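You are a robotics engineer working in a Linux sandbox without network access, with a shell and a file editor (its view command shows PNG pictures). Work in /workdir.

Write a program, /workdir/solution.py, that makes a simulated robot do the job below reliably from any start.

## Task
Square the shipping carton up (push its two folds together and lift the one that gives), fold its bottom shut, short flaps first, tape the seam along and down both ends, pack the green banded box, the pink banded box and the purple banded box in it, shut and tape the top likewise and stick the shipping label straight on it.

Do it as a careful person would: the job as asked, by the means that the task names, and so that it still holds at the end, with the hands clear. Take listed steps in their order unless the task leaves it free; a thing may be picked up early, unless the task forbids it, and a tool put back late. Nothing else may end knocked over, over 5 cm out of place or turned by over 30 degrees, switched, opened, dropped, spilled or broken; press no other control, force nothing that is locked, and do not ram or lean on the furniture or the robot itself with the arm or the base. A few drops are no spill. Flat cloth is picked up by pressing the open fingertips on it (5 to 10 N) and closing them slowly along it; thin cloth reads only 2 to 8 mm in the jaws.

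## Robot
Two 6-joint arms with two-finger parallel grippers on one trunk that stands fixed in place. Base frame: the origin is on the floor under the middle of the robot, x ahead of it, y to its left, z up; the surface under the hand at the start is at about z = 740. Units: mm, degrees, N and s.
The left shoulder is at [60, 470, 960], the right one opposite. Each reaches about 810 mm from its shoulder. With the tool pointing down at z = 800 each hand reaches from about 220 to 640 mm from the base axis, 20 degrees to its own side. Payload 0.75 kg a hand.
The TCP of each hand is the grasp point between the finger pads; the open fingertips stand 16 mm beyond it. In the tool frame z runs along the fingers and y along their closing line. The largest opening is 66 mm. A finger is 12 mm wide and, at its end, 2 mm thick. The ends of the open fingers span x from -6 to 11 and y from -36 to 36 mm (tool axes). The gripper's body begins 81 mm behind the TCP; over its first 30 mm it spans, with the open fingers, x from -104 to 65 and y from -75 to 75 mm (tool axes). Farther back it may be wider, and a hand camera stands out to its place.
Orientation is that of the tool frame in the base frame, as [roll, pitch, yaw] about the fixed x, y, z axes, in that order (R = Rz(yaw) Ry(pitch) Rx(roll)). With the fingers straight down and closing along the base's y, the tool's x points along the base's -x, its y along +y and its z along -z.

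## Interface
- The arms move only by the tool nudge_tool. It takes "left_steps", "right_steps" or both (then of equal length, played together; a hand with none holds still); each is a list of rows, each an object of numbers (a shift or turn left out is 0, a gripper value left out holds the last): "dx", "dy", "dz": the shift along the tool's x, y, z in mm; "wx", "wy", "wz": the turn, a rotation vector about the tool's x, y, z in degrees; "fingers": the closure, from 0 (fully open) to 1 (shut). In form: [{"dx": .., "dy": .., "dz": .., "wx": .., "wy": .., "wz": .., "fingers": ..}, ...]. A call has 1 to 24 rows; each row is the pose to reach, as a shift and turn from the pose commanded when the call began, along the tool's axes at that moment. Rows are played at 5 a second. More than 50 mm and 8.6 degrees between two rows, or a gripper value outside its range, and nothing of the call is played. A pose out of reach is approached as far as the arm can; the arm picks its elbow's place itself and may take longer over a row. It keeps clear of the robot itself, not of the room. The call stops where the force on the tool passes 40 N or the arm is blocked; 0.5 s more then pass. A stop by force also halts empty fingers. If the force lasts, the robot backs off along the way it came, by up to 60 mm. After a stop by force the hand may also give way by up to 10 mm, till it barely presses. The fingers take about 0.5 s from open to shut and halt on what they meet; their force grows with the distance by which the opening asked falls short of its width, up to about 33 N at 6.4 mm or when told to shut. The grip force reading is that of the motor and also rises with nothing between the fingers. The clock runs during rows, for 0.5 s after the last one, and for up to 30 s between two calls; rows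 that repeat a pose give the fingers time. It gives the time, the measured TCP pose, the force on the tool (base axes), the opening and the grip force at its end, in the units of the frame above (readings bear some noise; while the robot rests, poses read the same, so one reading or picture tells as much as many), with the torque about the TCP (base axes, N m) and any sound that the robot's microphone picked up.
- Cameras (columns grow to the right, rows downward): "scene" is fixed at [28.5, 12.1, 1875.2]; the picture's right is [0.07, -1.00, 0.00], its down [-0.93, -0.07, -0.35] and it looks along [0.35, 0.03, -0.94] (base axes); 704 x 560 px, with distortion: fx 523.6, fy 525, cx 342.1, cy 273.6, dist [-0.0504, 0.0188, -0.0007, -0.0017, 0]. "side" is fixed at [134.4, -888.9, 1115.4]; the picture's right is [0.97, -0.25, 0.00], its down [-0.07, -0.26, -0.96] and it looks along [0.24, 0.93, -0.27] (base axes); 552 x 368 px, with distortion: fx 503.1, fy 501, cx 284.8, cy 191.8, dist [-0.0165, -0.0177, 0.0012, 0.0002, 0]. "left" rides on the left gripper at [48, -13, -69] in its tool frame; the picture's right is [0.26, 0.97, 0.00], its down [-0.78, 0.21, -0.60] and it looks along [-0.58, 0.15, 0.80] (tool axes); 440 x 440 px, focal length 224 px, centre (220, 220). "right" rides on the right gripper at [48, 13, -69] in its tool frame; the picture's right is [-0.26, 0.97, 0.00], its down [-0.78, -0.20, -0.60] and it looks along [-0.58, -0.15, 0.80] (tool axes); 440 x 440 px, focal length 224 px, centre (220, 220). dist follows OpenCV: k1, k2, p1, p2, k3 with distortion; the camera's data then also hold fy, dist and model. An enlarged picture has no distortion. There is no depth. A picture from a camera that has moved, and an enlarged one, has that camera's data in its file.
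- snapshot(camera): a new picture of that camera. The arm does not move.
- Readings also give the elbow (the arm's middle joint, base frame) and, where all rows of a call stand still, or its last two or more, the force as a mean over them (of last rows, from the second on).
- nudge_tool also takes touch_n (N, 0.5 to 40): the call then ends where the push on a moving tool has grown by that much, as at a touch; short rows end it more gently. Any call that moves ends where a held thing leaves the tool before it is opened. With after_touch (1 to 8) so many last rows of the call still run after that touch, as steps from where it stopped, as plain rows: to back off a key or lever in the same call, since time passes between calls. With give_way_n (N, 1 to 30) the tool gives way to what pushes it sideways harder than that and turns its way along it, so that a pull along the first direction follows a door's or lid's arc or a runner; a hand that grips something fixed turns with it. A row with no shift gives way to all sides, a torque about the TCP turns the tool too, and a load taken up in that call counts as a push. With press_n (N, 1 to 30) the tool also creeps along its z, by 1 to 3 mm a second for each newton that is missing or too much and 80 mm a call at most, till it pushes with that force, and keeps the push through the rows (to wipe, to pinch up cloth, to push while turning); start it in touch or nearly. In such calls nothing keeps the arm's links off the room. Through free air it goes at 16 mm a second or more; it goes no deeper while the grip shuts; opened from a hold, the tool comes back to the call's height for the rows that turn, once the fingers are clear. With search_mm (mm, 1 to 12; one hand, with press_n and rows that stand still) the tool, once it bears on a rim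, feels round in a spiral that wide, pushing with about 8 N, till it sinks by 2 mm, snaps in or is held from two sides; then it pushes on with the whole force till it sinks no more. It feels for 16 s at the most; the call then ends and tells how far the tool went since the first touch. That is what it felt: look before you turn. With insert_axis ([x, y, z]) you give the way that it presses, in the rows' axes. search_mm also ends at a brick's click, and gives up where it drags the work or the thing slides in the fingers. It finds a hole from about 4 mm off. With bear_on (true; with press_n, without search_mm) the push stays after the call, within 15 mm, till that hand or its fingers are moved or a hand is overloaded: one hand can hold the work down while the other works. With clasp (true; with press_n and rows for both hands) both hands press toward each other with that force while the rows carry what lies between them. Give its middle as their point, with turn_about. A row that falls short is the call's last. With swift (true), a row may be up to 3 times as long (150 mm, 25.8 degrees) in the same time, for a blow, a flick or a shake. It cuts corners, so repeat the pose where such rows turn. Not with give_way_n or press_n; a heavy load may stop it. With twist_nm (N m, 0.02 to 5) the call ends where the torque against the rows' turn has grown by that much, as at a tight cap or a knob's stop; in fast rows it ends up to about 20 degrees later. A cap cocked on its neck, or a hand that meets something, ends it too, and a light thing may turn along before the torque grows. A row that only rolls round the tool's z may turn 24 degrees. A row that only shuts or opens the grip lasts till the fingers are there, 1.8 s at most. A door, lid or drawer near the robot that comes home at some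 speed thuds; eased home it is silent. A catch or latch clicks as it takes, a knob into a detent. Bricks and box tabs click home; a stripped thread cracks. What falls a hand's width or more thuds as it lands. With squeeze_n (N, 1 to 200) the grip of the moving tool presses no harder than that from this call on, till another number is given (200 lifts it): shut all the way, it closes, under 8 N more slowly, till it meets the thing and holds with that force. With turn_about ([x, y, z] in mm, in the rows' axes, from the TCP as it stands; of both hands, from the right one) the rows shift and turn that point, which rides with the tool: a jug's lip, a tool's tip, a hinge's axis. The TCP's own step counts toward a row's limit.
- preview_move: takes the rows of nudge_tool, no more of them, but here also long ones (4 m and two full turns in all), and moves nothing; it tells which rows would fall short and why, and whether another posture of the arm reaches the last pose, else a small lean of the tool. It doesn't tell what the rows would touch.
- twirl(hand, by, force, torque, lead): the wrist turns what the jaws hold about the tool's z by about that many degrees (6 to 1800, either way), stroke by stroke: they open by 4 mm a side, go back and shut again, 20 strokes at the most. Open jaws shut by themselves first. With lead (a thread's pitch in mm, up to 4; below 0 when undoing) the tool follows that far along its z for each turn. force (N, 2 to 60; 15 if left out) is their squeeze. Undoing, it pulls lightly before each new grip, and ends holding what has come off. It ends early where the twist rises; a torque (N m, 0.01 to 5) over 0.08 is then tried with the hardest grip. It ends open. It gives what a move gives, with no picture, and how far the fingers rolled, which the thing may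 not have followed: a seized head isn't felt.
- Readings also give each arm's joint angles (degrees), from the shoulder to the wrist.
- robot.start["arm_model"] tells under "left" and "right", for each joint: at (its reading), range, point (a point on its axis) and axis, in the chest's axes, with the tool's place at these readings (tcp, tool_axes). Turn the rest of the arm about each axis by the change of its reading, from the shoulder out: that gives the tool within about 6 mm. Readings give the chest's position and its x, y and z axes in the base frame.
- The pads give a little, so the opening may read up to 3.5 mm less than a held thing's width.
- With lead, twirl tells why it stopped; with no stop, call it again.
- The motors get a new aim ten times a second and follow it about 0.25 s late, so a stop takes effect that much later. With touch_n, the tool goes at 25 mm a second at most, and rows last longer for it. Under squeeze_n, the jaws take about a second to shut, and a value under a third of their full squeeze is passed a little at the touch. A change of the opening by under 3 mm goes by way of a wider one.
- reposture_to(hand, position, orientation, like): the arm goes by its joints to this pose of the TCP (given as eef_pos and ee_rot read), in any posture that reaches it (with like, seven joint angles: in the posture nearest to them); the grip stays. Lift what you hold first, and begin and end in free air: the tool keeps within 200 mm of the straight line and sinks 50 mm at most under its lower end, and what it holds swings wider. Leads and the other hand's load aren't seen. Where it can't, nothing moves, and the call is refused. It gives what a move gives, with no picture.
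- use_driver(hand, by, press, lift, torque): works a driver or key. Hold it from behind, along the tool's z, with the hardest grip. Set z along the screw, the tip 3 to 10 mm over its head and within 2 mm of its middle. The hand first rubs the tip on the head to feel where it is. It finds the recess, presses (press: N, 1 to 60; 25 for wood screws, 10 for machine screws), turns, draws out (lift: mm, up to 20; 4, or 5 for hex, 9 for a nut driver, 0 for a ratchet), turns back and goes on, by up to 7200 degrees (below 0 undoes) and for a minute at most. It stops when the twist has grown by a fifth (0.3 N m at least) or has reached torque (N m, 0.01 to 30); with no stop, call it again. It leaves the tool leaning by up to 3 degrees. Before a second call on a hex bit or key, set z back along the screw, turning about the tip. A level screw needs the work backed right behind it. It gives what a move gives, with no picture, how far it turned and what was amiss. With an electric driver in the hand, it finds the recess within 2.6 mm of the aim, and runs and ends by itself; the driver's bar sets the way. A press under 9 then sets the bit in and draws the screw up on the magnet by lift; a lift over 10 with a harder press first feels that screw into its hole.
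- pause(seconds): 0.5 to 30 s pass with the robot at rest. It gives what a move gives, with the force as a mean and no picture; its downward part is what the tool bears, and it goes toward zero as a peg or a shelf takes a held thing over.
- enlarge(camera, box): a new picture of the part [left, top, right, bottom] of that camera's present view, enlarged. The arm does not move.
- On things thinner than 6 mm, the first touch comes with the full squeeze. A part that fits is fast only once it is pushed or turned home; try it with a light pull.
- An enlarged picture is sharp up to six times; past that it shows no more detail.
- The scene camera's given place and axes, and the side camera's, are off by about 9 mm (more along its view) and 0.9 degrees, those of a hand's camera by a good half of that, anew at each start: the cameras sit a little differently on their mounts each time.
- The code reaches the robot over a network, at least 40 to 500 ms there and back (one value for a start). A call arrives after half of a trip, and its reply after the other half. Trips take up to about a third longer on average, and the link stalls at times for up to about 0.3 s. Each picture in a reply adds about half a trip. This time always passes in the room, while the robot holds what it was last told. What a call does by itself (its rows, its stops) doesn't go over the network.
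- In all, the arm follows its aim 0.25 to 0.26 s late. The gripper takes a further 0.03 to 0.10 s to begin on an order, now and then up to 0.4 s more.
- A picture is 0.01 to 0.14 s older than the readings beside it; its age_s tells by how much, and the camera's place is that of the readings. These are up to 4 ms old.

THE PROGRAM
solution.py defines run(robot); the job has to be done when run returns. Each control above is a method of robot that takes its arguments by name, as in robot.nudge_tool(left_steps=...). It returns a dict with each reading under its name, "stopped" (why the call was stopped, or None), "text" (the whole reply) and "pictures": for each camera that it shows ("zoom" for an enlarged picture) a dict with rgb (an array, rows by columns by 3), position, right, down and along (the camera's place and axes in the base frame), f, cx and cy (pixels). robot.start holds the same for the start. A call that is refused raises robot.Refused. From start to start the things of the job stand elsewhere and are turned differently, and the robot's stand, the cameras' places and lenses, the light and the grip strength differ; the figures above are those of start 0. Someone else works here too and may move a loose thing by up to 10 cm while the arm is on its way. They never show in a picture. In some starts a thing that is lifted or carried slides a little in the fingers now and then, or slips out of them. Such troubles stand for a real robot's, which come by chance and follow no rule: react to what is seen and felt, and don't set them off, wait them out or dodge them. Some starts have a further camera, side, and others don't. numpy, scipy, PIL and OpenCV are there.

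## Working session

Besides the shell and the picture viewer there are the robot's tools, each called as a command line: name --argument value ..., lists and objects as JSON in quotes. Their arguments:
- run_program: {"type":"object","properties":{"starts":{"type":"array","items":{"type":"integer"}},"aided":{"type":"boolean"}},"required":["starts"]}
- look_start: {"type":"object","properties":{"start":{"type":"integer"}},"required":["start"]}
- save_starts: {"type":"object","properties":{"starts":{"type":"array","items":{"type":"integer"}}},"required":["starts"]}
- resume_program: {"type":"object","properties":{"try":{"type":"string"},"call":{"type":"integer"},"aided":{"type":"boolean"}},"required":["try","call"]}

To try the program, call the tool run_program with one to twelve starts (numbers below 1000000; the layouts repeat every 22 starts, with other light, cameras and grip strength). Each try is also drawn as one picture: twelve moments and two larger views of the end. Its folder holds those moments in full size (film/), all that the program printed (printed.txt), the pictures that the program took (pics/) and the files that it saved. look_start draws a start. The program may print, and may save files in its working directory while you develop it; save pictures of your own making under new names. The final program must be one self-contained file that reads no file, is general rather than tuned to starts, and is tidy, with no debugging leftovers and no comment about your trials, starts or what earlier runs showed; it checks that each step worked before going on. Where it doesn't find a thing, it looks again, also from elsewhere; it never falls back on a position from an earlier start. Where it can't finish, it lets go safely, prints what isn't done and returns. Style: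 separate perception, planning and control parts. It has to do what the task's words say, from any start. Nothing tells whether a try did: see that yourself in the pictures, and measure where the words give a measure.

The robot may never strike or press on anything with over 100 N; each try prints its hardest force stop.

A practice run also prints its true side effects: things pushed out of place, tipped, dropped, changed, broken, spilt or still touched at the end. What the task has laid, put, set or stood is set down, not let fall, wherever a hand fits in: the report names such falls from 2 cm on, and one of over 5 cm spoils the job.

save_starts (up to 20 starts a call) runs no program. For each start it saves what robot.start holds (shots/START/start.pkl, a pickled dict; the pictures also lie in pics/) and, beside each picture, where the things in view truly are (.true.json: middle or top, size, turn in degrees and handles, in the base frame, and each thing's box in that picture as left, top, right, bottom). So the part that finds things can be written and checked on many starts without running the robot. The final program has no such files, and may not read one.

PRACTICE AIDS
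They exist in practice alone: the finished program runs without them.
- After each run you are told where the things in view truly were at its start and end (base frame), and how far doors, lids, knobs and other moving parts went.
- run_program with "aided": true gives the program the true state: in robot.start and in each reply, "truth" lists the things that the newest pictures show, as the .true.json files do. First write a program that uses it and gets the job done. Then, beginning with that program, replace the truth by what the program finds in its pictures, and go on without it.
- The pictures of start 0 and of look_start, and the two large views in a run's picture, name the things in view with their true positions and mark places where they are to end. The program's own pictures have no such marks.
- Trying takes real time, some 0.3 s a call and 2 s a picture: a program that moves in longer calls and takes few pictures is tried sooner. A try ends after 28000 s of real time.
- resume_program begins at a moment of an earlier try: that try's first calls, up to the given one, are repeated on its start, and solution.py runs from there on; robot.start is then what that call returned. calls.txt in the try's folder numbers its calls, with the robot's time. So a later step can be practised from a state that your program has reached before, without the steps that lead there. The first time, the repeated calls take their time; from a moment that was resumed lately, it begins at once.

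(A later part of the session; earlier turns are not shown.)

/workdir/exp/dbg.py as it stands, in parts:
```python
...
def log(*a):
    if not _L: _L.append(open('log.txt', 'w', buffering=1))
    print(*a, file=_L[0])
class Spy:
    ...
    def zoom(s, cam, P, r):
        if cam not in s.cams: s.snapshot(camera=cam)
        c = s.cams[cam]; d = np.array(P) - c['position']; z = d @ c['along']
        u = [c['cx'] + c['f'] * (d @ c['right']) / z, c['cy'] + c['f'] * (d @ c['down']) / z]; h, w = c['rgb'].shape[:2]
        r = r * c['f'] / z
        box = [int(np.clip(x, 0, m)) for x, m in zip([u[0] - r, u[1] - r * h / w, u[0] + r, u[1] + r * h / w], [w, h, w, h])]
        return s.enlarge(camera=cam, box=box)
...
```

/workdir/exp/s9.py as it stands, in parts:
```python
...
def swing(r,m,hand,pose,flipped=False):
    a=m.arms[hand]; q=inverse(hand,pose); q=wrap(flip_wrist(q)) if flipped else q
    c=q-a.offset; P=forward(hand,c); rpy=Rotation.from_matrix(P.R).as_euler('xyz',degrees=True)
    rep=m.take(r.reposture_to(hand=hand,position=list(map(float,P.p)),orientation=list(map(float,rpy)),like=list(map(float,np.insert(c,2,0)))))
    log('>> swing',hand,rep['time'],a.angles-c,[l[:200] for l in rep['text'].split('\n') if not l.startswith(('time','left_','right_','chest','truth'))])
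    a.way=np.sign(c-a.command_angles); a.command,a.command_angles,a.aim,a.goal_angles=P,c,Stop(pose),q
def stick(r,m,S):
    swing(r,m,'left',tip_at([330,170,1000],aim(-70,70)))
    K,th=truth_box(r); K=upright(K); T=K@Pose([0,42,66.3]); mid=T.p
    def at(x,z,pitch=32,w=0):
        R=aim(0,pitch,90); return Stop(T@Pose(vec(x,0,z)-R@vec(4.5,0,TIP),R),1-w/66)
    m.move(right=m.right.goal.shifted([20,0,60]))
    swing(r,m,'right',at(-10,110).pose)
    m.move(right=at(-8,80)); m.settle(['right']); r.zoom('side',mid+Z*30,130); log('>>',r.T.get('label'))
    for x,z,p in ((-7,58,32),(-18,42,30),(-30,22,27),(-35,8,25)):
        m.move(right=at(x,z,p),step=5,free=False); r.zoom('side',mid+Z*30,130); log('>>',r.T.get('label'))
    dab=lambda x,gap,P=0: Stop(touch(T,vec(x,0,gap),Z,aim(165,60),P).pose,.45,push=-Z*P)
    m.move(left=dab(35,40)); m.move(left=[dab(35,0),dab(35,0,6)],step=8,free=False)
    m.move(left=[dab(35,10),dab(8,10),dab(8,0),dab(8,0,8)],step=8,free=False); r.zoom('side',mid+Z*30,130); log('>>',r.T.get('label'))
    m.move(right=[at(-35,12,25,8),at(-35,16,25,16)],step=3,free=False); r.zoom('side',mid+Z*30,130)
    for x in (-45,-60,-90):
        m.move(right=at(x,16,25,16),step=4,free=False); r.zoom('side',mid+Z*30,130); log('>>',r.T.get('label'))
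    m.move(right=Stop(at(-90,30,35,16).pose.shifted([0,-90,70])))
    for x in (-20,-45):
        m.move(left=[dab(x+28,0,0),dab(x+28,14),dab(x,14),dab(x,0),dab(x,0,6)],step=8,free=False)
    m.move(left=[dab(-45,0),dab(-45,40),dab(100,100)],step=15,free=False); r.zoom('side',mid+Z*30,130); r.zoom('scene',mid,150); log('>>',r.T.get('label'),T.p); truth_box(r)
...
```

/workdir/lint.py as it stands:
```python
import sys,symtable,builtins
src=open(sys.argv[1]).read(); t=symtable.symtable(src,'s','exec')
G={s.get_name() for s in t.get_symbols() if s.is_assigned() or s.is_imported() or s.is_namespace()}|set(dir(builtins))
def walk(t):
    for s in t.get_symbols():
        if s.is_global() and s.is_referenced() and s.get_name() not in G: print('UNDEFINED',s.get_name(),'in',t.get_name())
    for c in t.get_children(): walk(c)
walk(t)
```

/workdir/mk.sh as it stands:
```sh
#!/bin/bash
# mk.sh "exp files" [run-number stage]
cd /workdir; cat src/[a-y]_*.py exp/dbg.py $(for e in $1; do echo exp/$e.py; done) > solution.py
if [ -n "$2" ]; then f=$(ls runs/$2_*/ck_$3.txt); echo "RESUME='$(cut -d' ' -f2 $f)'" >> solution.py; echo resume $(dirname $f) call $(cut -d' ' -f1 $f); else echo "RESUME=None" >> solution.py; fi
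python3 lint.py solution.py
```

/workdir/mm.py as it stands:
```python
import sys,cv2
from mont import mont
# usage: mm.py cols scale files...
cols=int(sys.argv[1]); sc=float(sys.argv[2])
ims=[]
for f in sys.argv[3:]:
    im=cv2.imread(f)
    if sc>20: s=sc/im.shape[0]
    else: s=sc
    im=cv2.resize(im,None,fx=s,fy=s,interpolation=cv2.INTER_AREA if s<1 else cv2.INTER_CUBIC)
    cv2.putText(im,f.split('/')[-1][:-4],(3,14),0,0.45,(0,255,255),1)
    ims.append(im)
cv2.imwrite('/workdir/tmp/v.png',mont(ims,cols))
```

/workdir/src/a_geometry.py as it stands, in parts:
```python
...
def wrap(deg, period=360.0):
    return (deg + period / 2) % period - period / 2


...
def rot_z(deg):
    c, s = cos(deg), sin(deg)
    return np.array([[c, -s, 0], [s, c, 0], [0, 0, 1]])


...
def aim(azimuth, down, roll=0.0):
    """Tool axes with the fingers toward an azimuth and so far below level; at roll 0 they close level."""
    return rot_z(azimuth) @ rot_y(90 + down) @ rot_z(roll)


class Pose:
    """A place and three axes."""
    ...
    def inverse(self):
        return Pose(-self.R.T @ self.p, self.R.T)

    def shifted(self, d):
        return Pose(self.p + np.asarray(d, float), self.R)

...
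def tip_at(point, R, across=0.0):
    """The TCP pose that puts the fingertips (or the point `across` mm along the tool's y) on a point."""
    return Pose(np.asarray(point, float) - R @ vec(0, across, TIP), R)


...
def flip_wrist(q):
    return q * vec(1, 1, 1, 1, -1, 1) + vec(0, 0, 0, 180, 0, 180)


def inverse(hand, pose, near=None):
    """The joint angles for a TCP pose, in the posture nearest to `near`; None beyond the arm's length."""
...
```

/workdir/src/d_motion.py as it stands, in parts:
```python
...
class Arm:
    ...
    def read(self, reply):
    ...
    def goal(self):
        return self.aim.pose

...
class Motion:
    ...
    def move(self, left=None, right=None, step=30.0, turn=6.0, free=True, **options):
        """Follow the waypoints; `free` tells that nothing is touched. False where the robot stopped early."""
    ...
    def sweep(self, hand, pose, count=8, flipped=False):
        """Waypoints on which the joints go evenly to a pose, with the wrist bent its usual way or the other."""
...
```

```bash
cd /workdir && cat exp/s6.py exp/s7.py exp/s8.py; cat dry.py lg.sh pv.sh tr.py
```

```text
def putback(r,m,S):
    K=S['K']; H=S['H']; G=Pose([411,-275,0],rot_z(5))
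    m.move(left=Stop(tip_at([300,230,1030],aim(-70,40)),1))
    N=vec(148,-52,746); up=lambda p,d,yaw=0: (G@Pose().turned(rot_z(yaw)@rot_y(p),N)).shifted(d)@H
    m.move(right=[gun_at(K,-185,110,-10,60)@H,up(85,[-130,50,170],-80),up(75,[-130,30,110],-35),up(68,[-80,10,40]),up(60,[-48,0,12])],step=15,turn=5)
    m.settle(['right'],3)
    m.right.load,m.right.load_at=1.5,H.inverse()@vec(-50,-17,775)
    m.move(right=[up(p,[-p*.8,0,0]) for p in range(60,-1,-10)],step=12,turn=4,free=False)
    m.right.load=0; m.move(right=[up(0,[0,0,-2])]*2,free=False); r.zoom('side',[411,-275,790],200); log('>> gun',r.T['red tape gun'])
    m.grip('right',0.2); m.move(right=up(0,[0,0,0]).shifted(-60*(G@H).R[:,2]),step=12); m.move(right=m.right.goal.shifted(Z*110))
    r.zoom('side',[411,-275,790],200); log('>> gun',r.T['red tape gun'])
def carry(r,m,T):
    K,th=truth_box(r); K=upright(K); x=K.R[:,0]; T=Pose([*T.p[:2],K.p[2]],T.R); h=15 if K.p[2]>850 else 30
    def c(K,P,out=0,lift=0):
        a=heading(K.R[:,0]); x=K.R[:,0]; d=30 if h==15 else 55
        return (Stop(tip_at(K@vec(125+out,0,h+lift),aim(np.interp(a,[90,148],[-95,-73]),d)),1,push=-x*P),
                Stop(tip_at(K@vec(-125-out,0,h+lift),aim(np.interp(a,[90,148],[90,115]),d)),1,push=x*P))
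    l,rr=c(K,0,35,60)
    m.move(left=[Stop(p,1) for p in m.sweep('left',l.pose)],right=[Stop(p,1) for p in m.sweep('right',rr.pose)],turn=8)
    both(m,[c(K,0,22)]); m.settle(HANDS,2); P=6 if h==15 else 9; up=10 if h==15 else 4
    both(m,[c(K,0),c(K,P)],step=5,free=False)
    both(m,[c(K.shifted(Z*up),P)]+[c(K.toward(T,t).shifted(Z*up),P) for t in (.25,.5,.75,1)]+[c(T.shifted(-Z*2),P),c(T.shifted(-Z*2),0)],step=10,turn=4,free=False)
    both(m,[c(T,0,25)],step=8); truth_box(r)
def back(r,m,S): carry(r,m,Pose([375,40,0],rot_z(90)))
def flip(r,m,S):
    K,th=truth_box(r); K=upright(K); W=0.45
    def c(K,f,P,out=0,up=0,end=44):
        F=K@Pose(R=rot_x(f)); x=K.R[:,0]; psi=np.interp(f,[0,45,90,135,180],[end,25,0,-25,-35]); p=vec(0,0,18)
        return tuple(Stop((F@tip_at(p+s*X*(124.5+out),aim(90+90*s,psi))).shifted(Z*up),W,push=-s*x*P) for s in (1,-1))
    m.move(left=m.left.goal.shifted([0,30,100]),right=m.right.goal.shifted([0,-30,100]))
    l,rr=c(K,180,0,50,130)
    m.move(left=[Stop(p,W) for p in m.sweep('left',l.pose)],right=[Stop(p,W) for p in m.sweep('right',rr.pose)],turn=8)
    both(m,[c(K,180,0,22)]); m.settle(HANDS,2); P=8
    both(m,[c(K,180,0),c(K,180,P)],step=5,free=False)
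    A=Pose([375,30,935],rot_z(90)); B=Pose([370,80,806.5],rot_z(90))
    both(m,[c(K.shifted(Z*25),180,P)]+[c(A,f,P) for f in (170,150,135,120,105,90)],step=10,turn=5,free=False); truth_box(r)
    both(m,[c(A,f,P) for f in (75,60,45,30)]+[c(A.toward(B,.5),10,P),c(B.shifted(Z*20),0,P,end=55)],step=10,turn=5,free=False); truth_box(r)
    both(m,[c(B.shifted(-Z*3),0,P,end=55),c(B.shifted(-Z*3),0,0,end=55)],step=4,free=False); truth_box(r)
    both(m,[c(B,0,0,25,end=55),c(B,0,0,45,160,end=55)],step=15); need(truth_box(r)[0].R[2,2]>.99)
def splay(r,m,S):
    K,th=truth_box(r); K=upright(K)
    def at(y,z,P=0): return Stop(K@tip_at([15,-y,z],aim(180,60)),1,push=-K.R@Y*P),Stop(K@tip_at([-15,y,z],aim(0,60)),1,push=K.R@Y*P)
    both(m,[at(52,185)]); m.settle(HANDS,2)
    both(m,[at(52,112),at(85,112,1),at(125,108,2)],step=8,free=False); truth_box(r)
    r.pause(seconds=6)
    both(m,[at(70,125),at(70,190)],step=12,free=False); truth_box(r)
    m.move(right=K@tip_at([-230,0,190],aim(0,60)))
def pack(r,m,S):
    r.zoom('scene',[450,450,800],250); boxes=sorted([v for k,v in r.T.items() if 'banded' in k],key=lambda v:np.linalg.norm(v['centre'][:2]-SHOULDER['left'][:2]))
    for b,side in zip(boxes,(-1,1,0)):
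        radial=heading(b['centre'][:2]-SHOULDER['left'][:2]); B=Pose([*b['centre'][:2],746],rot_z(radial+wrap(b['yaw']-radial,180)))
        H=Pose([14,0,104],aim(0,74)); g=B@H
        m.move(left=[Stop(p,0) for p in m.sweep('left',g.shifted(Z*150),4)],turn=8)
        m.move(left=g.shifted(Z*35)); m.settle(['left']); m.move(left=g,step=8); m.settle(['left'],2,1)
        log('>> w',m.grip('left',1)); m.left.load,m.left.load_at=2,H.inverse()@vec(0,0,54)
        m.move(left=[g.shifted(Z*20),g.shifted(Z*130)],step=20,free=False)
        K,th=truth_box(r); K=upright(K)
        def at(z,dip=0,back=0,tilt=15):
            B=Pose([back,0,z]).turned(rot_y(-dip),vec(back-73,0,z))
            return K@Pose([(84 if tilt else 70)*side,0,-59.5],rot_z(-90))@B.turned(rot_x(side*tilt),vec(0,-28*side,z))@H
        T=at(0)
        m.move(left=[Pose([380,340,1078],T.R),at(222,15,12,0)],turn=8); m.settle(['left'],2)
        need(m.move(left=[at(190,15,12,0),at(185,15,-8,0),at(180,0,-8,0)],step=8,turn=4,free=False)); r.zoom('side',K@vec(0,0,150),200)
        need(m.move(left=[at(135,0,0,10),at(15)],step=15,free=False)); m.settle(['left'],2,1)
        m.left.load=0; m.move(left=[T.shifted(-Z*2)]*2,step=5,free=False); truth_box(r); log('>>',[(k[:4],K.inverse()@vec(*v['centre']),v['tilt']) for k,v in r.T.items() if 'banded' in k])
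        m.grip('left',0); m.move(left=[T.shifted(-T.R[:,2]*30),T.shifted(-T.R[:,2]*30+Z*120)],step=12)
        m.move(left=Pose([380,340,1000],T.R))
    K,th=truth_box(r); log('>>',[(k[:4],upright(K).inverse()@vec(*v['centre']),v['tilt']) for k,v in r.T.items() if 'banded' in k])
def lid(r,m,S):
    K,th=truth_box(r); K=upright(K)
    def short(side,f,y,gap=0):
        n=vec(side*cos(f),0,sin(f)); return vec(side*121.75,y,60.7)+46*vec(-side*sin(f),0,cos(f))+n*(3.75+gap),n
    def L(f,P=0,gap=0,rho=0,w=66,back=0):
        p,n=short(1,f,62,gap); return Stop(K@tip_at(p+X*back,rot_x(rho)@aim(180,np.interp(f,[20,90],[30,40])),across=w/2+1),1-w/66,push=K.R@(-n*P),at=(0,w/2+1,TIP))
    def R(f,P=0,gap=0):
        p,n=short(-1,f,-20,gap); return Stop(K@tip_at(p,aim(0,np.interp(f,[20,90],[35,55]))),1,push=K.R@(-n*P))
    l,rr=L(0,0,35),R(0,0,35)
    both(m,[(Stop(l.pose.shifted(Z*60+K.R@X*30),0),Stop(rr.pose.shifted(Z*60),1)),(l,rr)]); m.settle(HANDS,2)
    both(m,[(L(f,2),R(f,2)) for f in (0,15,30,45,60)]+[(L(f,4),R(f,4)) for f in (75,94)],step=8,free=False); truth_box(r)
    m.move(left=[L(94,4,0,0,w) for w in (58,50,42,34,26)],free=False); truth_box(r)
    for rho in (20,40,55):
        m.move(left=L(94,4,0,rho,26),step=6,turn=4,free=False); truth_box(r)
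    r.zoom('side',K@vec(0,0,70),200); r.pause(seconds=15)
    m.move(right=[R(94,0,3),Stop(R(94,0,90).pose.shifted(-K.R@X*80))],step=12,free=False); truth_box(r)
    m.move(left=[L(94,0,2,45,40),L(94,0,5,35,44,70)],step=8,turn=4,free=False); truth_box(r)
    m.move(left=K@tip_at([230,0,130],aim(180,40))); truth_box(r)
def longs2(r,m,S):
    K,th=truth_box(r); K=upright(K)
    def at(f,P=0,gap=0,s=62,f0=0): return on_flap(K,(0,-1),f,s,aim(165,35),P,35,gap),on_flap(K,(0,1),max(f,f0),s,aim(-35,45),P,-35,gap)
    l,rr=at(0,0,30); x=K.R[:,0]; y=K.R[:,1]
    both(m,[(Stop(l.pose.shifted(x*150),1),Stop(rr.pose.shifted(-x*190))),(l,rr)]); m.settle(HANDS,2); truth_box(r)
    for fs in ((0,10,20),(30,45),(60,75,90)):
        both(m,[at(f,3) for f in fs],step=8,free=False); truth_box(r)
    r.pause(seconds=20); truth_box(r)
    both(m,[at(f,1) for f in (80,60)]+[at(45),at(45,0,30)],step=10,free=False); truth_box(r)
STAGES=[square,stand,shorts,creep,longs,shift,fetch,tape,tape2,putback,back,flip,pack,lid,longs2]
def touch(K,p,n,R,P=0,w=0,finger=1):
    """one finger (or both, shut) on the point p of a face with the normal n"""
    c=vec(4.5,finger*(w/2+1) if w else 0,TIP); lift=np.abs(R.T@n)@vec(6.5,1 if w else 2,0)
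    return Stop(K@Pose(p+n*lift-R@c,R),1-w/66,push=-K.R@n*P,at=c)
def flap(out,f,s,side,gap=0):
    half,h=(121.75,60.7) if out[0] else (84.25,64.5)
    o=vec(*out,0); n=o*cos(f)+Z*sin(f)
    return o*half+Z*h+s*(Z*cos(f)-o*sin(f))+n*(1.75+gap)+side*np.cross(Z,o),n
def lid(r,m,S):
    K,th=truth_box(r); K=upright(K); x=K.R@X; y=K.R@Y
    def L(f,P=0,gap=0,rho=0,w=66,Q=0):
        s=touch(K,*flap((1,0),f,np.interp(f,[30,90],[46,36]),42,gap),aim(180,30,-rho),P,w,1); s.push=s.push-y*Q; return s
    def R(f,P=0,gap=0): return touch(K,*flap((-1,0),f,46,25,gap),aim(0,30),P)
    def near(f,P=0,gap=0): return touch(K,*flap((0,1),f,64,35,gap),aim(-50,62),P)
    def far(f,P=0,gap=0,s=64): return touch(K,*flap((0,-1),f,s,45,gap),aim(165,35),P)
    l,rr=L(0,0,35),R(0,0,35)
    both(m,[(Stop(l.pose.shifted(Z*60+x*30),0),Stop(rr.pose.shifted(Z*60),1)),(l,rr)]); m.settle(HANDS,2)
    both(m,[(L(f,3),R(f,3)) for f in (0,15,30,45,60)]+[(L(f,P),R(f,P)) for f,P in ((75,4),(96,8),(98,13))],step=8,free=False); truth_box(r)
    for rho,w,Q in ((48,66,0),(62,54,5),(68,44,5),(70,34,4)):
        m.move(left=L(98,13,0,rho,w,Q),step=6,turn=5,free=False); truth_box(r)
    n=near(45,0,25)
    m.move(right=[R(94,0,3),Stop(R(94,0,30).pose.shifted(-x*90)),K@tip_at([-160,60,140],aim(0,62)),Stop(n.pose.shifted(-x*70)),n],step=20,free=False); truth_box(r)
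    m.move(right=near(58,4),step=6,free=False); truth_box(r)
    g=L(96,0,2,70,60)
    m.move(left=[L(98,3,0,70,50),g,Stop(g.pose.shifted(-g.pose.R[:,2]*45)),Stop(g.pose.shifted(-g.pose.R[:,2]*45+x*60))],step=8,free=False); truth_box(r)
    m.move(right=[near(f,4.5) for f in (65,75,90)]+[near(90,12)],step=8,free=False); truth_box(r)
    n=far(0,0,25)
    m.move(left=[Stop(n.pose.shifted(x*150),1),n]); m.settle(['left'],2)
    m.move(left=[far(f,4.5) for f in range(0,91,15)],step=8,free=False); truth_box(r)
    r.pause(seconds=10)
    both(m,[(far(f,1),near(f,1)) for f in (80,60)]+[(far(45),near(45)),(far(45,0,30),near(45,0,30))],step=10,free=False); truth_box(r)
    m.move(left=m.left.goal.shifted(K.R@X*150+Z*20),right=[K@tip_at([-200,60,140],aim(0,62))])
def over(r,m,S): carry(r,m,Pose([355,-25,0],rot_z(148)))
STAGES=[square,stand,shorts,creep,longs,shift,fetch,tape,tape2,putback,back,flip,pack,lid,over]
N=vec(148,-52,746)
def lifting(G,H,up=0):
    n=G@N; a=heading(G.R[:,0])
    def nose(p,yaw,at): R=rot_z(yaw)@rot_y(p); return Pose(np.array(at)-R@N,R)@H
    return [nose(p,a+(-15-a)*(p/60)**2,n+(vec(470,n[1],746)-n)*p/60+Z*up*min(1,p/20)) for p in range(0,61,10)],nose(70,-60,(460,n[1]+10,810))
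def fetch2(r,m,S):
    K,th=truth_box(r); K=upright(K); S['K']=K
    r.zoom('scene',[411,-275,775],200); g=r.T['red tape gun']
    G=Pose([*g['centre'][:2],0],rot_z(g['yaw'])); H=Pose([-50,-17.5,771],aim(0,58,180)); g=G@H; S['H']=H; S['G']=G
    m.move(right=m.right.goal.shifted([20,-100,100]))
    m.move(right=[Stop(p,0.3) for p in m.sweep('right',g.shifted([0,0,170]))],turn=8)
    m.move(right=g.shifted([0,0,60]));m.settle(['right'])
    m.move(right=g,step=10); m.grip('right',1); log('>> w',m.right.width)
    m.right.load,m.right.load_at=2,H.inverse()@vec(-50,-17,775)
    pivot,air=lifting(G,H)
    m.move(right=pivot[1:],step=12,turn=4,free=False)
    m.right.load,m.right.load_at=2.6,H.inverse()@vec(20,-10,775)
    m.move(right=[air,gun_at(K,-195,80,-10,60)@H],step=15,turn=5)
    hold=lambda z,P=0: Stop(K@tip_at([25,0,z],aim(180,55)),0,push=-Z*P)
    m.move(left=[m.left.goal.shifted(Z*170),hold(160)]); m.settle(['left'])
    m.move(left=[hold(100,3),hold(68,8)],step=8,free=False); truth_box(r)

def tape3(r,m,S): tape(r,m,S)
def tape4(r,m,S):
    K,P,look=tools(r,m,S); l=56
    m.move(right=[P(120,80,45,(0,-1)),P(138,78,52),P(143,60,l),P(141,44,l)],step=5,turn=4,free=False); look('free')
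    m.move(right=P(136.5,42,l,(-5,0)),step=4,free=False); look('press')
    for z in (14,-12):
        m.move(right=P(136.5,z,l,(-5,0)),step=5,free=False); look(z)
    look('down',130)
    m.move(right=[P(160,0,50),P(170,120,30)],step=10,turn=4,free=False); look('off')
    m.move(right=P(-60,120,0),step=30,turn=6)
    m.move(left=[Stop(m.left.goal),Stop(m.left.goal.shifted(Z*60),0),tip_at([330,170,1000],aim(-70,50))]); r.snapshot(camera='left'); r.zoom('side',K@vec(-123,0,40),90); truth_box(r)
def putback2(r,m,S):
    K=S['K']; H=S['H']; G=S['G']; pivot,air=lifting(G,H,4)
    m.move(right=[gun_at(K,-195,120,-10,40)@H,air,pivot[-1].shifted(Z*8)],step=15,turn=5); m.settle(['right'],3)
    m.right.load,m.right.load_at=2,H.inverse()@vec(-30,-17,775)
    m.move(right=pivot[::-1],step=12,turn=4,free=False)
    m.right.load=0; m.move(right=[pivot[0].shifted(-Z*2)]*2,free=False)
    m.grip('right',0.2); m.move(right=pivot[0].shifted(-60*pivot[0].R[:,2]),step=12); m.move(right=m.right.goal.shifted(Z*110))
    truth_box(r); r.zoom('side',[413,-417,821],110); r.zoom('scene',[413,-417,821],130); log('>> gun',r.T['red tape gun'])
STAGES=[over,fetch2,tape3,tape4,putback2]
# dry run of solution.py's stages on a perfect robot: reach only.  dry.py x y z az  (nominal carton per stage given in DRY)
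import sys,os,numpy as np
os.chdir('/workdir/tmp'); G={'__name__':'x'}; exec(open('/workdir/solution.py').read(),G)
globals().update({k:v for k,v in G.items() if k[0]!='_'})
P1=Pose([392,44,888],rot_z(87)); P2=Pose([385,0,888],rot_z(148)); low=lambda K:K.shifted([0,0,-81.5])
DRY={'shorts':P1,'longs':P1,'shift':P1,'fetch':P2,'tape':P2,**eval(sys.argv[1] if len(sys.argv)>1 else '{}')}
name,n,arms,S=Unp(io.BytesIO(base64.b64decode(RESUME))).load()
class R:
    n=0;fresh=set();start=None;T={'red tape gun':dict(centre=[415,-268,775],yaw=5),**{'%d banded'%i:dict(centre=np.array([319.+100*i,460,800]),yaw=83,tilt=0) for i in range(3)}}
    def __getattr__(s,k): return lambda *a,**kw: None
m=object.__new__(Motion); m.robot=R(); m.arms={}; m.reply={"text":"","time":0,"stopped":None}
for h in HANDS: a=m.arms[h]=object.__new__(Arm); a.load,a.load_at=0,np.zeros(3); a.__dict__.update(arms[h])
m.left,m.right=m.arms['left'],m.arms['right']; worst={}
def play(self,rows,free,options):
    for h in rows:
        a=self.arms[h]; plan=a.commands(rows[h],free)
        for q,_,_ in plan:
            w=worst.setdefault(h,[999,0,999]); w[0]=min(w[0],joint_margin(q)); w[1]=max(w[1],np.linalg.norm(arm_points(h,q)[1]-SHOULDER[h])); w[2]=min(w[2],abs(q[4]))
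        a.aim,a.goal_angles=rows[h][-1],plan[-1][0]; a.angles=a.goal_angles-a.offset
    return True
Motion.play=play; Motion.grip=lambda s,*a,**k:22; G['log']=lambda *a:None
for f in STAGES[[f.__name__ for f in STAGES].index(name)+1:]:
    G['truth_box']=lambda *a,**k:(DRY[f.__name__],90); worst.clear(); f(m.robot,m,S)
    print(f.__name__,'margin/reach/q5',{h:np.round(w) for h,w in worst.items()})
#!/bin/bash
# show log of the last run from the first line that matches $1
f=$(ls -d /workdir/runs/* | tail -1)/log.txt
sed -n "/${1:->>}/,\$p" $f | sed 's/ q .*//; s/ w6[56]\..//' | cut -c1-${2:-150}
#!/bin/bash
# pv.sh cols height 'sed range' [glob] : montage of the last run's pictures
cd /workdir; rm -f tmp/v.png; R=$(ls -d runs/* | tail -1)/pics; python3 mm.py $1 $2 $(ls $R/${4:-*zoom}.png | sed -n "$3")
import json,pickle
def truth(s):
    T={}
    for c in ['scene','side','left','right']:
        try:
            for t in json.load(open(f'/workdir/shots/{s}/pics/000_{c}.true.json'))['things']: T[t['name']]=t
        except Exception as e: pass
    return T
def start(s): return pickle.load(open(f'/workdir/shots/{s}/start.pkl','rb'))
```

```bash
cd /workdir && cat > tmp/k1.py <<'E'
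exec(open('/workdir/src/a_geometry.py').read())
np.set_printoptions(precision=0,suppress=True)
for L in ([390,-398],[413,-417],[513,-422],[390,-422],[513,-398]):
  for yaw in (-7,14):
    P=Pose([*L,821],rot_z(yaw))@tip_at([-37,0,0],aim(0,32,90))
    q=wrap(flip_wrist(inverse('right',P))); q2=wrap(flip_wrist(inverse('right',P.shifted([0,0,130]))))
    print(L,yaw,q,q2)
for p,R in (((450,-380,980),aim(14,70,90)),((450,-330,980),aim(20,80,90)),((450,-250,990),aim(80,60,90)),((340,-75,985),aim(143,32,90)),((353,-88,880),aim(143,25,90)),((353,-88,880),aim(148,25,90))):
    print(p,inverse('right',tip_at(p,R)))
E
python3 tmp/k1.py
```

```text
[390, -398] -7 [ 42.  15. 162.  50. -56.  87.] [ 42. -27. 156.  95. -40.  24.]
[390, -398] 14 [  9.  15. 168.  -5. -61.  90.] [  9. -36. 161. -54.  -5. 141.]
[413, -417] -7 [ 31.  15. 161.  39. -55.  87.] [ 31. -25. 155.  88. -31.  25.]
[413, -417] 14 [ -0.  15. 164. -14. -57.  90.] [ -0. -30. 158. -67. -13. 149.]
[513, -422] -7 [ 18.  20. 143.  31. -43.  80.] [ 18.  -7. 139.  72. -22.  33.]
[513, -422] 14 [ -1.  19. 145. -19. -42.  96.] [ -1.  -8. 140. -56. -16. 137.]
[390, -422] -7 [ 34.  14. 165.  41. -58.  90.] [ 34. -31. 159.  93. -34.  21.]
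[390, -422] 14 [ -3.  15. 169. -16. -61.  89.] [ -3. -36. 161. -83. -14. 164.]
[513, -398] -7 [ 23.  20. 141.  38. -43.  77.] [ 23.  -6. 137.  78. -26.  30.]
[513, -398] 14 [  4.  19. 144. -12. -42.  94.] [  4.  -8. 140. -41. -12. 125.]
(450, -380, 980) [ 13.  -4. 110.   1.  54.  89.]
(450, -330, 980) [20.  4. 97.  0. 68. 90.]
(450, -250, 990) [17.  7. 97. 30. 64. 17.]
(340, -75, 985) [ 34.  35.  69.  54.  98. -22.]
(353, -88, 880) [ 30.  47.  73.  57.  95. -36.]
(353, -88, 880) [ 31.  50.  67.  55. 100. -36.]
```

```bash
cd /workdir && python3 - <<'E'
s=open('exp/s9.py').read()
s=s.replace("""    m.move(right=m.right.goal.shifted([20,0,60]))
    swing(r,m,'right',at(-10,110).pose)
""","""    swing(r,m,'right',tip_at((450,-380,990),aim(14,65,90))); r.zoom('side',[450,-380,950],150); log('>>',r.T.get('label'))
    m.move(right=[tip_at((450,-250,1000),aim(80,55,90)),at(-10,110)],turn=8)
""")
open('exp/s9.py','w').write(s)
E
./mk.sh "s1 s2 s3 s4 s5 s6 s7 s8 s9" 048 pinch
```

```text
resume runs/048_start14 call 411
```

resume_program --try "048_start14" --call 411 --aided true

```text
start 14: the program crashed; ended at 979 s after 4 calls; force stops 0; side effects: parcel label is still touched; picture: runs/050_start14/film.png
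truly, at the start (base frame, mm): shipping carton middle [378.0, 113.0, 742.0], turned -90.0 degrees; green banded box middle [517.0, 448.0, 800.0], turned 81.0 degrees; shipping carton inside top [319.0, 113.0, 826.0], turned -90.0 degrees; pink banded box middle [418.0, 461.0, 800.0], turned 83.0 degrees; purple banded box middle [319.0, 473.0, 800.0], turned 85.0 degrees; shipping label middle [413.0, -417.0, 821.0], turned -90.0 degrees; shipping carton back bottom flap middle [271.0, -52.0, 751.0], turned to 0.0 degrees (shut 90.0, open 0.0); shipping carton back wall middle [378.0, -52.0, 751.0], turned to 178.0 degrees (shut 90.0, open 0.0); shipping carton right bottom flap middle [275.0, -90.0, 745.0], turned to -0.0 degrees (shut 90.0, open 0.0); shipping carton front bottom flap middle [271.0, 113.0, 742.0], turned to 0.0 degrees (shut 90.0, open 0.0); goods board middle [418.0, 461.0, 743.0], turned 83.0 degrees; shipping carton left bottom flap middle [275.0, 151.0, 749.0], turned to 0.0 degrees (shut 90.0, open 0.0); shipping carton right wall middle [378.0, -90.0, 745.0], turned to 2.0 degrees (shut 90.0, open 0.0); shipping carton left wall middle [378.0, 150.0, 749.0], turned to 2.0 degrees (shut 90.0, open 0.0); shipping carton back top flap middle [485.0, -52.0, 751.0], turned to 0.0 degrees (shut 90.0, open 0.0); shipping carton front top flap middle [485.0, 113.0, 742.0], turned to 0.0 degrees (shut 90.0, open 0.0)
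truly, at the end (base frame, mm): shipping carton middle [400.0, 35.0, 806.0], turned -37.0 degrees; shipping label middle [379.0, -413.0, 896.0], turned -90.0 degrees; label feeder middle [439.0, -417.0, 783.0], turned -90.0 degrees; shipping carton left top flap middle [288.0, 15.0, 867.0], turned to 90.0 degrees (shut 90.0, open 0.0); tape gun board middle [428.0, -347.0, 743.0], turned -90.0 degrees; shipping carton front top flap middle [375.0, 1.0, 871.0], turned to 90.3 degrees (shut 90.0, open 0.0); red tape gun middle [419.0, -261.0, 775.0], turned 5.0 degrees; shipping carton left wall middle [254.0, 39.0, 806.0], turned to 88.2 degrees (shut 90.0, open 0.0); shipping carton back top flap middle [328.0, -70.0, 871.0], turned to 90.1 degrees (shut 90.0, open 0.0); shipping carton right top flap middle [415.0, -83.0, 867.0], turned to 90.0 degrees (shut 90.0, open 0.0); shipping carton left bottom flap middle [288.0, 15.0, 745.0], turned to 89.7 degrees (shut 90.0, open 0.0); shipping carton back wall middle [303.0, -103.0, 806.0], turned to 91.8 degrees (shut 90.0, open 0.0); shipping carton right wall middle [449.0, -107.0, 806.0], turned to 88.2 degrees (shut 90.0, open 0.0); goods board middle [418.0, 461.0, 743.0], turned 83.0 degrees
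truly, parts that move: shipping carton back bottom flap turns from 90 (shut) to 0 (open) degrees: 0 at the start, 0 to 0 on the way, 0 at the end; shipping carton back wall turns from 90 (shut) to 0 (open) degrees: 178 at the start, 91.8 to 178 on the way, 91.8 at the end; shipping carton right bottom flap turns from 90 (shut) to 0 (open) degrees: -0 at the start, -0 to -0 on the way, -0 at the end; shipping carton front bottom flap turns from 90 (shut) to 0 (open) degrees: 0 at the start, 0 to 0 on the way, 0 at the end; shipping carton left bottom flap turns from 90 (shut) to 0 (open) degrees: 0 at the start, 0 to 89.7 on the way, 89.7 at the end; shipping carton right wall turns from 90 (shut) to 0 (open) degrees: 2 at the start, 2 to 88.2 on the way, 88.2 at the end; shipping carton left wall turns from 90 (shut) to 0 (open) degrees: 2 at the start, 2 to 88.2 on the way, 88.2 at the end; shipping carton back top flap turns from 90 (shut) to 0 (open) degrees: 0 at the start, 0 to 90.1 on the way, 90.1 at the end
Traceback (most recent call last):
  File "solution.py", line 441, in run
    try: f(r,m,S)
         ~^^^^^^^
  File "solution.py", line 853, in stick
    swing(r,m,'right',tip_at((450,-380,990),aim(14,65,90))); r.zoom('side',[450,-380,950],150); log('>>',r.T.get('label'))
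    ~~~~~^^^^^^^^^^^^^^^^^^^^^^^^^^^^^^^^^^^^^^^^^^^^^^^^^^
  File "solution.py", line 845, in swing
    rep=m.take(r.reposture_to(hand=hand,position=list(map(float,P.p)),orientation=list(map(float,rpy)),like=list(map(float,np.insert(c,2,0)))))
               ~~~~~~~~~~~~~~^^^^^^^^^^^^^^^^^^^^^^^^^^^^^^^^^^^^^^^^^^^^^^^^^^^^^^^^^^^^^^^^^^^^^^^^^^^^^^^^^^^^^^^^^^^^^^^^^^^^^^^^^^^^^^^^^
  File "solution.py", line 366, in g
    return s.note(f(**kw))
                  ~^^^^^^
Refused: it found no way there; nothing moved
```

```bash
cd /workdir && python3 - <<'E'
s=open('exp/s9.py').read()
s=s.replace("""    swing(r,m,'right',tip_at((450,-380,990),aim(14,65,90))); r.zoom""","""    m.move(right=m.sweep('right',tip_at((450,-380,990),aim(14,65,90)),16),turn=8); r.zoom""")
open('exp/s9.py','w').write(s)
E
./mk.sh "s1 s2 s3 s4 s5 s6 s7 s8 s9" 048 pinch
```

```text
resume runs/048_start14 call 411
```

resume_program --try "048_start14" --call 411 --aided true

```text
start 14: the program ran to its end; ended at 1026 s after 39 calls; force stops 0; side effects: none; picture: runs/051_start14/film.png
truly, at the start (base frame, mm): shipping carton middle [378.0, 113.0, 742.0], turned -90.0 degrees; green banded box middle [517.0, 448.0, 800.0], turned 81.0 degrees; shipping carton inside top [319.0, 113.0, 826.0], turned -90.0 degrees; pink banded box middle [418.0, 461.0, 800.0], turned 83.0 degrees; purple banded box middle [319.0, 473.0, 800.0], turned 85.0 degrees; shipping label middle [413.0, -417.0, 821.0], turned -90.0 degrees; shipping carton back bottom flap middle [271.0, -52.0, 751.0], turned to 0.0 degrees (shut 90.0, open 0.0); shipping carton back wall middle [378.0, -52.0, 751.0], turned to 178.0 degrees (shut 90.0, open 0.0); shipping carton right bottom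 flap middle [275.0, -90.0, 745.0], turned to -0.0 degrees (shut 90.0, open 0.0); shipping carton front bottom flap middle [271.0, 113.0, 742.0], turned to 0.0 degrees (shut 90.0, open 0.0); goods board middle [418.0, 461.0, 743.0], turned 83.0 degrees; shipping carton left bottom flap middle [275.0, 151.0, 749.0], turned to 0.0 degrees (shut 90.0, open 0.0); shipping carton right wall middle [378.0, -90.0, 745.0], turned to 2.0 degrees (shut 90.0, open 0.0); shipping carton left wall middle [378.0, 150.0, 749.0], turned to 2.0 degrees (shut 90.0, open 0.0); shipping carton back top flap middle [485.0, -52.0, 751.0], turned to 0.0 degrees (shut 90.0, open 0.0); shipping carton front top flap middle [485.0, 113.0, 742.0], turned to 0.0 degrees (shut 90.0, open 0.0)
truly, at the end (base frame, mm): shipping carton middle [400.0, 34.0, 806.0], turned -37.0 degrees; shipping label middle [317.0, -60.0, 873.0], turned 53.0 degrees; shipping carton left top flap middle [288.0, 14.0, 867.0], turned to 89.9 degrees (shut 90.0, open 0.0); shipping carton back top flap middle [328.0, -70.0, 871.0], turned to 90.2 degrees (shut 90.0, open 0.0); shipping carton front top flap middle [375.0, 1.0, 871.0], turned to 90.2 degrees (shut 90.0, open 0.0); shipping carton right top flap middle [415.0, -84.0, 867.0], turned to 89.9 degrees (shut 90.0, open 0.0); shipping carton left wall middle [254.0, 38.0, 806.0], turned to 88.2 degrees (shut 90.0, open 0.0); shipping carton right wall middle [449.0, -108.0, 806.0], turned to 88.2 degrees (shut 90.0, open 0.0); shipping carton back wall middle [303.0, -104.0, 806.0], turned to 91.8 degrees (shut 90.0, open 0.0); red tape gun middle [419.0, -261.0, 775.0], turned 5.0 degrees; shipping carton left bottom flap middle [288.0, 14.0, 745.0],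 turned to 89.7 degrees (shut 90.0, open 0.0); tape gun board middle [428.0, -347.0, 743.0], turned -90.0 degrees; label feeder middle [439.0, -417.0, 783.0], turned -90.0 degrees; carton leaflet middle [748.0, 38.0, 873.0], turned -90.0 degrees
truly, parts that move: shipping carton back bottom flap turns from 90 (shut) to 0 (open) degrees: 0 at the start, 0 to 0 on the way, 0 at the end; shipping carton back wall turns from 90 (shut) to 0 (open) degrees: 178 at the start, 91.8 to 178 on the way, 91.8 at the end; shipping carton right bottom flap turns from 90 (shut) to 0 (open) degrees: -0 at the start, -0 to -0 on the way, -0 at the end; shipping carton front bottom flap turns from 90 (shut) to 0 (open) degrees: 0 at the start, 0 to 0 on the way, 0 at the end; shipping carton left bottom flap turns from 90 (shut) to 0 (open) degrees: 0 at the start, 0 to 89.7 on the way, 89.7 at the end; shipping carton right wall turns from 90 (shut) to 0 (open) degrees: 2 at the start, 2 to 88.2 on the way, 88.2 at the end; shipping carton left wall turns from 90 (shut) to 0 (open) degrees: 2 at the start, 2 to 88.2 on the way, 88.2 at the end; shipping carton back top flap turns from 90 (shut) to 0 (open) degrees: 0 at the start, 0 to 90.2 on the way, 90.2 at the end
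```

```bash
cd /workdir && cut -c1-190 $(ls -d runs/* | tail -1)/log.txt; ./pv.sh 4 260 '2,13p'
```

```text
>> ==== stick
>> swing left 978.1 [-0.1  0.2  1.   0.1 -0.2 -0.2] []
#414 >> box [351.5 -34.1 806.2] az 143.2 x_z 0.0 up [  0   0 100] fit 0.5 th 88 leB=90 baT=90 frT=90 leT=90 riT=90
  #415 t982 r tip 450 -380 990 err -6.5 3.6 0.7 r1.0 F -9 -1 -4 w0.0 q 12 -8 113 3 52 89
>> {'name': 'shipping label', 'centre': [452.0, -373.0, 955.0], 'size': [76.0, 114.0, 0.0], 'yaw': -76.0, 'tilt': 71, 'foot_top_z': [901.0, 1008.0]}
  #418 t987 r tip 337 -70 982 err -3.4 0.3 -1.8 r1.0 F -12 -8 -1 w0.0 q 34 36 68 55 100 -20
  #419 t988 r tip 335 -69 952 err -1.2 -0.3 -0.8 r0.7 F 2 2 4 w0.0 q 34 38 71 55 98 -24
  #420 t989 r tip 335 -69 952 err -1.7 -0.4 -3.6 r0.6 F 13 9 -2 w0.0 q 34 38 71 55 97 -24
  #421 t990 r tip 335 -69 952 err -0.2 1.1 -2.6 r0.3 F -2 -2 -4 w0.0 q 34 38 71 55 97 -24
  #422 t991 r tip 335 -69 952 err 0.7 1.4 -1.3 r0.1 F 8 6 -4 w0.0 q 34 38 71 55 97 -24
>> {'name': 'shipping label', 'centre': [309.0, -50.0, 921.0], 'size': [76.0, 114.0, 0.0], 'yaw': 53.0, 'tilt': 45, 'foot_top_z': [883.0, 959.0]}
  #424 t993 r tip 335 -68 930 err -1.7 -1.4 -1.6 r0.2 F 3 1 4 w0.0 q 34 39 73 55 95 -27
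>> {'name': 'shipping label', 'centre': [301.0, -49.0, 905.0], 'size': [76.0, 114.0, 0.0], 'yaw': 53.0, 'tilt': 36, 'foot_top_z': [873.0, 937.0]}
  #426 t994 r tip 343 -75 914 err -1.2 -0.3 -0.5 r0.4 F -12 -8 1 w0.0 q 33 42 72 56 96 -29
>> {'name': 'shipping label', 'centre': [307.0, -53.0, 897.0], 'size': [76.0, 114.0, 0.0], 'yaw': 53.0, 'tilt': 26, 'foot_top_z': [873.0, 921.0]}
  #428 t996 r tip 353 -82 894 err -1.3 0.9 -0.7 r0.5 F -13 -8 2 w0.0 q 31 46 71 57 97 -32
>> {'name': 'shipping label', 'centre': [315.0, -57.0, 886.0], 'size': [76.0, 114.0, 0.0], 'yaw': 53.0, 'tilt': 11, 'foot_top_z': [873.0, 900.0]}
  #430 t998 r tip 357 -85 880 err -4.2 2.9 2.9 r0.3 F -10 -4 6 w0.0 q 30 48 70 59 98 -34
>> {'name': 'shipping label', 'centre': [315.0, -58.0, 881.0], 'size': [76.0, 114.0, 0.0], 'yaw': 53.0, 'tilt': 1, 'foot_top_z': [873.0, 889.0]}
  #432 t1000 l tip 301 -50 918 err 1.0 -1.0 -12.8 r1.1 F -4 12 0 w35.7 q 68 28 82 -13 43 27
  #433 t1002 l tip 301 -50 878 err -0.6 -0.7 -1.9 r0.4 F 0 -4 18 w35.7 q 69 30 86 -15 37 29
  #434 t1006 l tip 322 -66 878 err -0.6 2.1 -1.9 r0.4 F -4 9 18 w35.7 q 67 33 79 -12 40 25
>> {'name': 'shipping label', 'centre': [315.0, -58.0, 881.0], 'size': [76.0, 114.0, 0.0], 'yaw': 53.0, 'tilt': 0, 'foot_top_z': [873.0, 889.0]}
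  #436 t1007 r tip 357 -85 888 err 0.1 1.0 -2.6 r0.3 F 9 4 -5 w16.4 q 30 48 69 59 99 -33
  #438 t1008 r tip 365 -91 888 err -0.4 -0.1 -1.4 r0.1 F -14 -6 2 w16.4 q 29 49 68 58 100 -33
>> {'name': 'shipping label', 'centre': [316.0, -59.0, 875.0], 'size': [76.0, 114.0, 0.0], 'yaw': 53.0, 'tilt': 0, 'foot_top_z': [873.0, 877.0]}
  #440 t1010 r tip 377 -100 888 err -1.6 1.1 -0.4 r0.1 F -14 -7 2 w16.4 q 28 50 66 58 101 -33
>> {'name': 'shipping label', 'centre': [316.0, -59.0, 875.0], 'size': [76.0, 114.0, 0.0], 'yaw': 53.0, 'tilt': 0, 'foot_top_z': [872.0, 877.0]}
  #442 t1012 r tip 401 -118 888 err -0.7 -0.3 -0.3 r0.1 F -16 -7 1 w16.4 q 25 52 60 57 105 -32
>> {'name': 'shipping label', 'centre': [316.0, -59.0, 875.0], 'size': [76.0, 114.0, 0.0], 'yaw': 53.0, 'tilt': 0, 'foot_top_z': [872.0, 877.0]}
  #444 t1014 r tip 401 -208 972 err -1.3 -1.4 -4.7 r0.9 F 15 5 -2 w16.4 q 17 35 71 46 110 -33
  #445 t1018 l tip 345 -83 878 err -1.0 0.3 -2.0 r0.3 F -2 4 12 w35.7 q 65 38 71 -11 43 23
  #446 t1021 l tip 365 -98 878 err -0.7 -0.2 -1.8 r0.4 F -5 10 13 w35.7 q 64 43 61 -9 47 20
  #447 t1025 l tip 249 -11 978 err 0.8 2.0 -13.7 r1.5 F 4 -12 -1 w35.7 q 73 14 92 -15 49 31
>> {'name': 'shipping label', 'centre': [317.0, -60.0, 873.0], 'size': [76.0, 114.0, 0.0], 'yaw': 53.0, 'tilt': 0, 'foot_top_z': [872.0, 873.0]} [326.3 -67.7 872.5]
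#450 >> box [351.4 -34.9 806.2] az 143.2 x_z -0.0 up [  0   0 100] fit 0.5 th 88 leB=90 baT=90 frT=90 leT=90 riT=90
>> checkpoint stick 450
```

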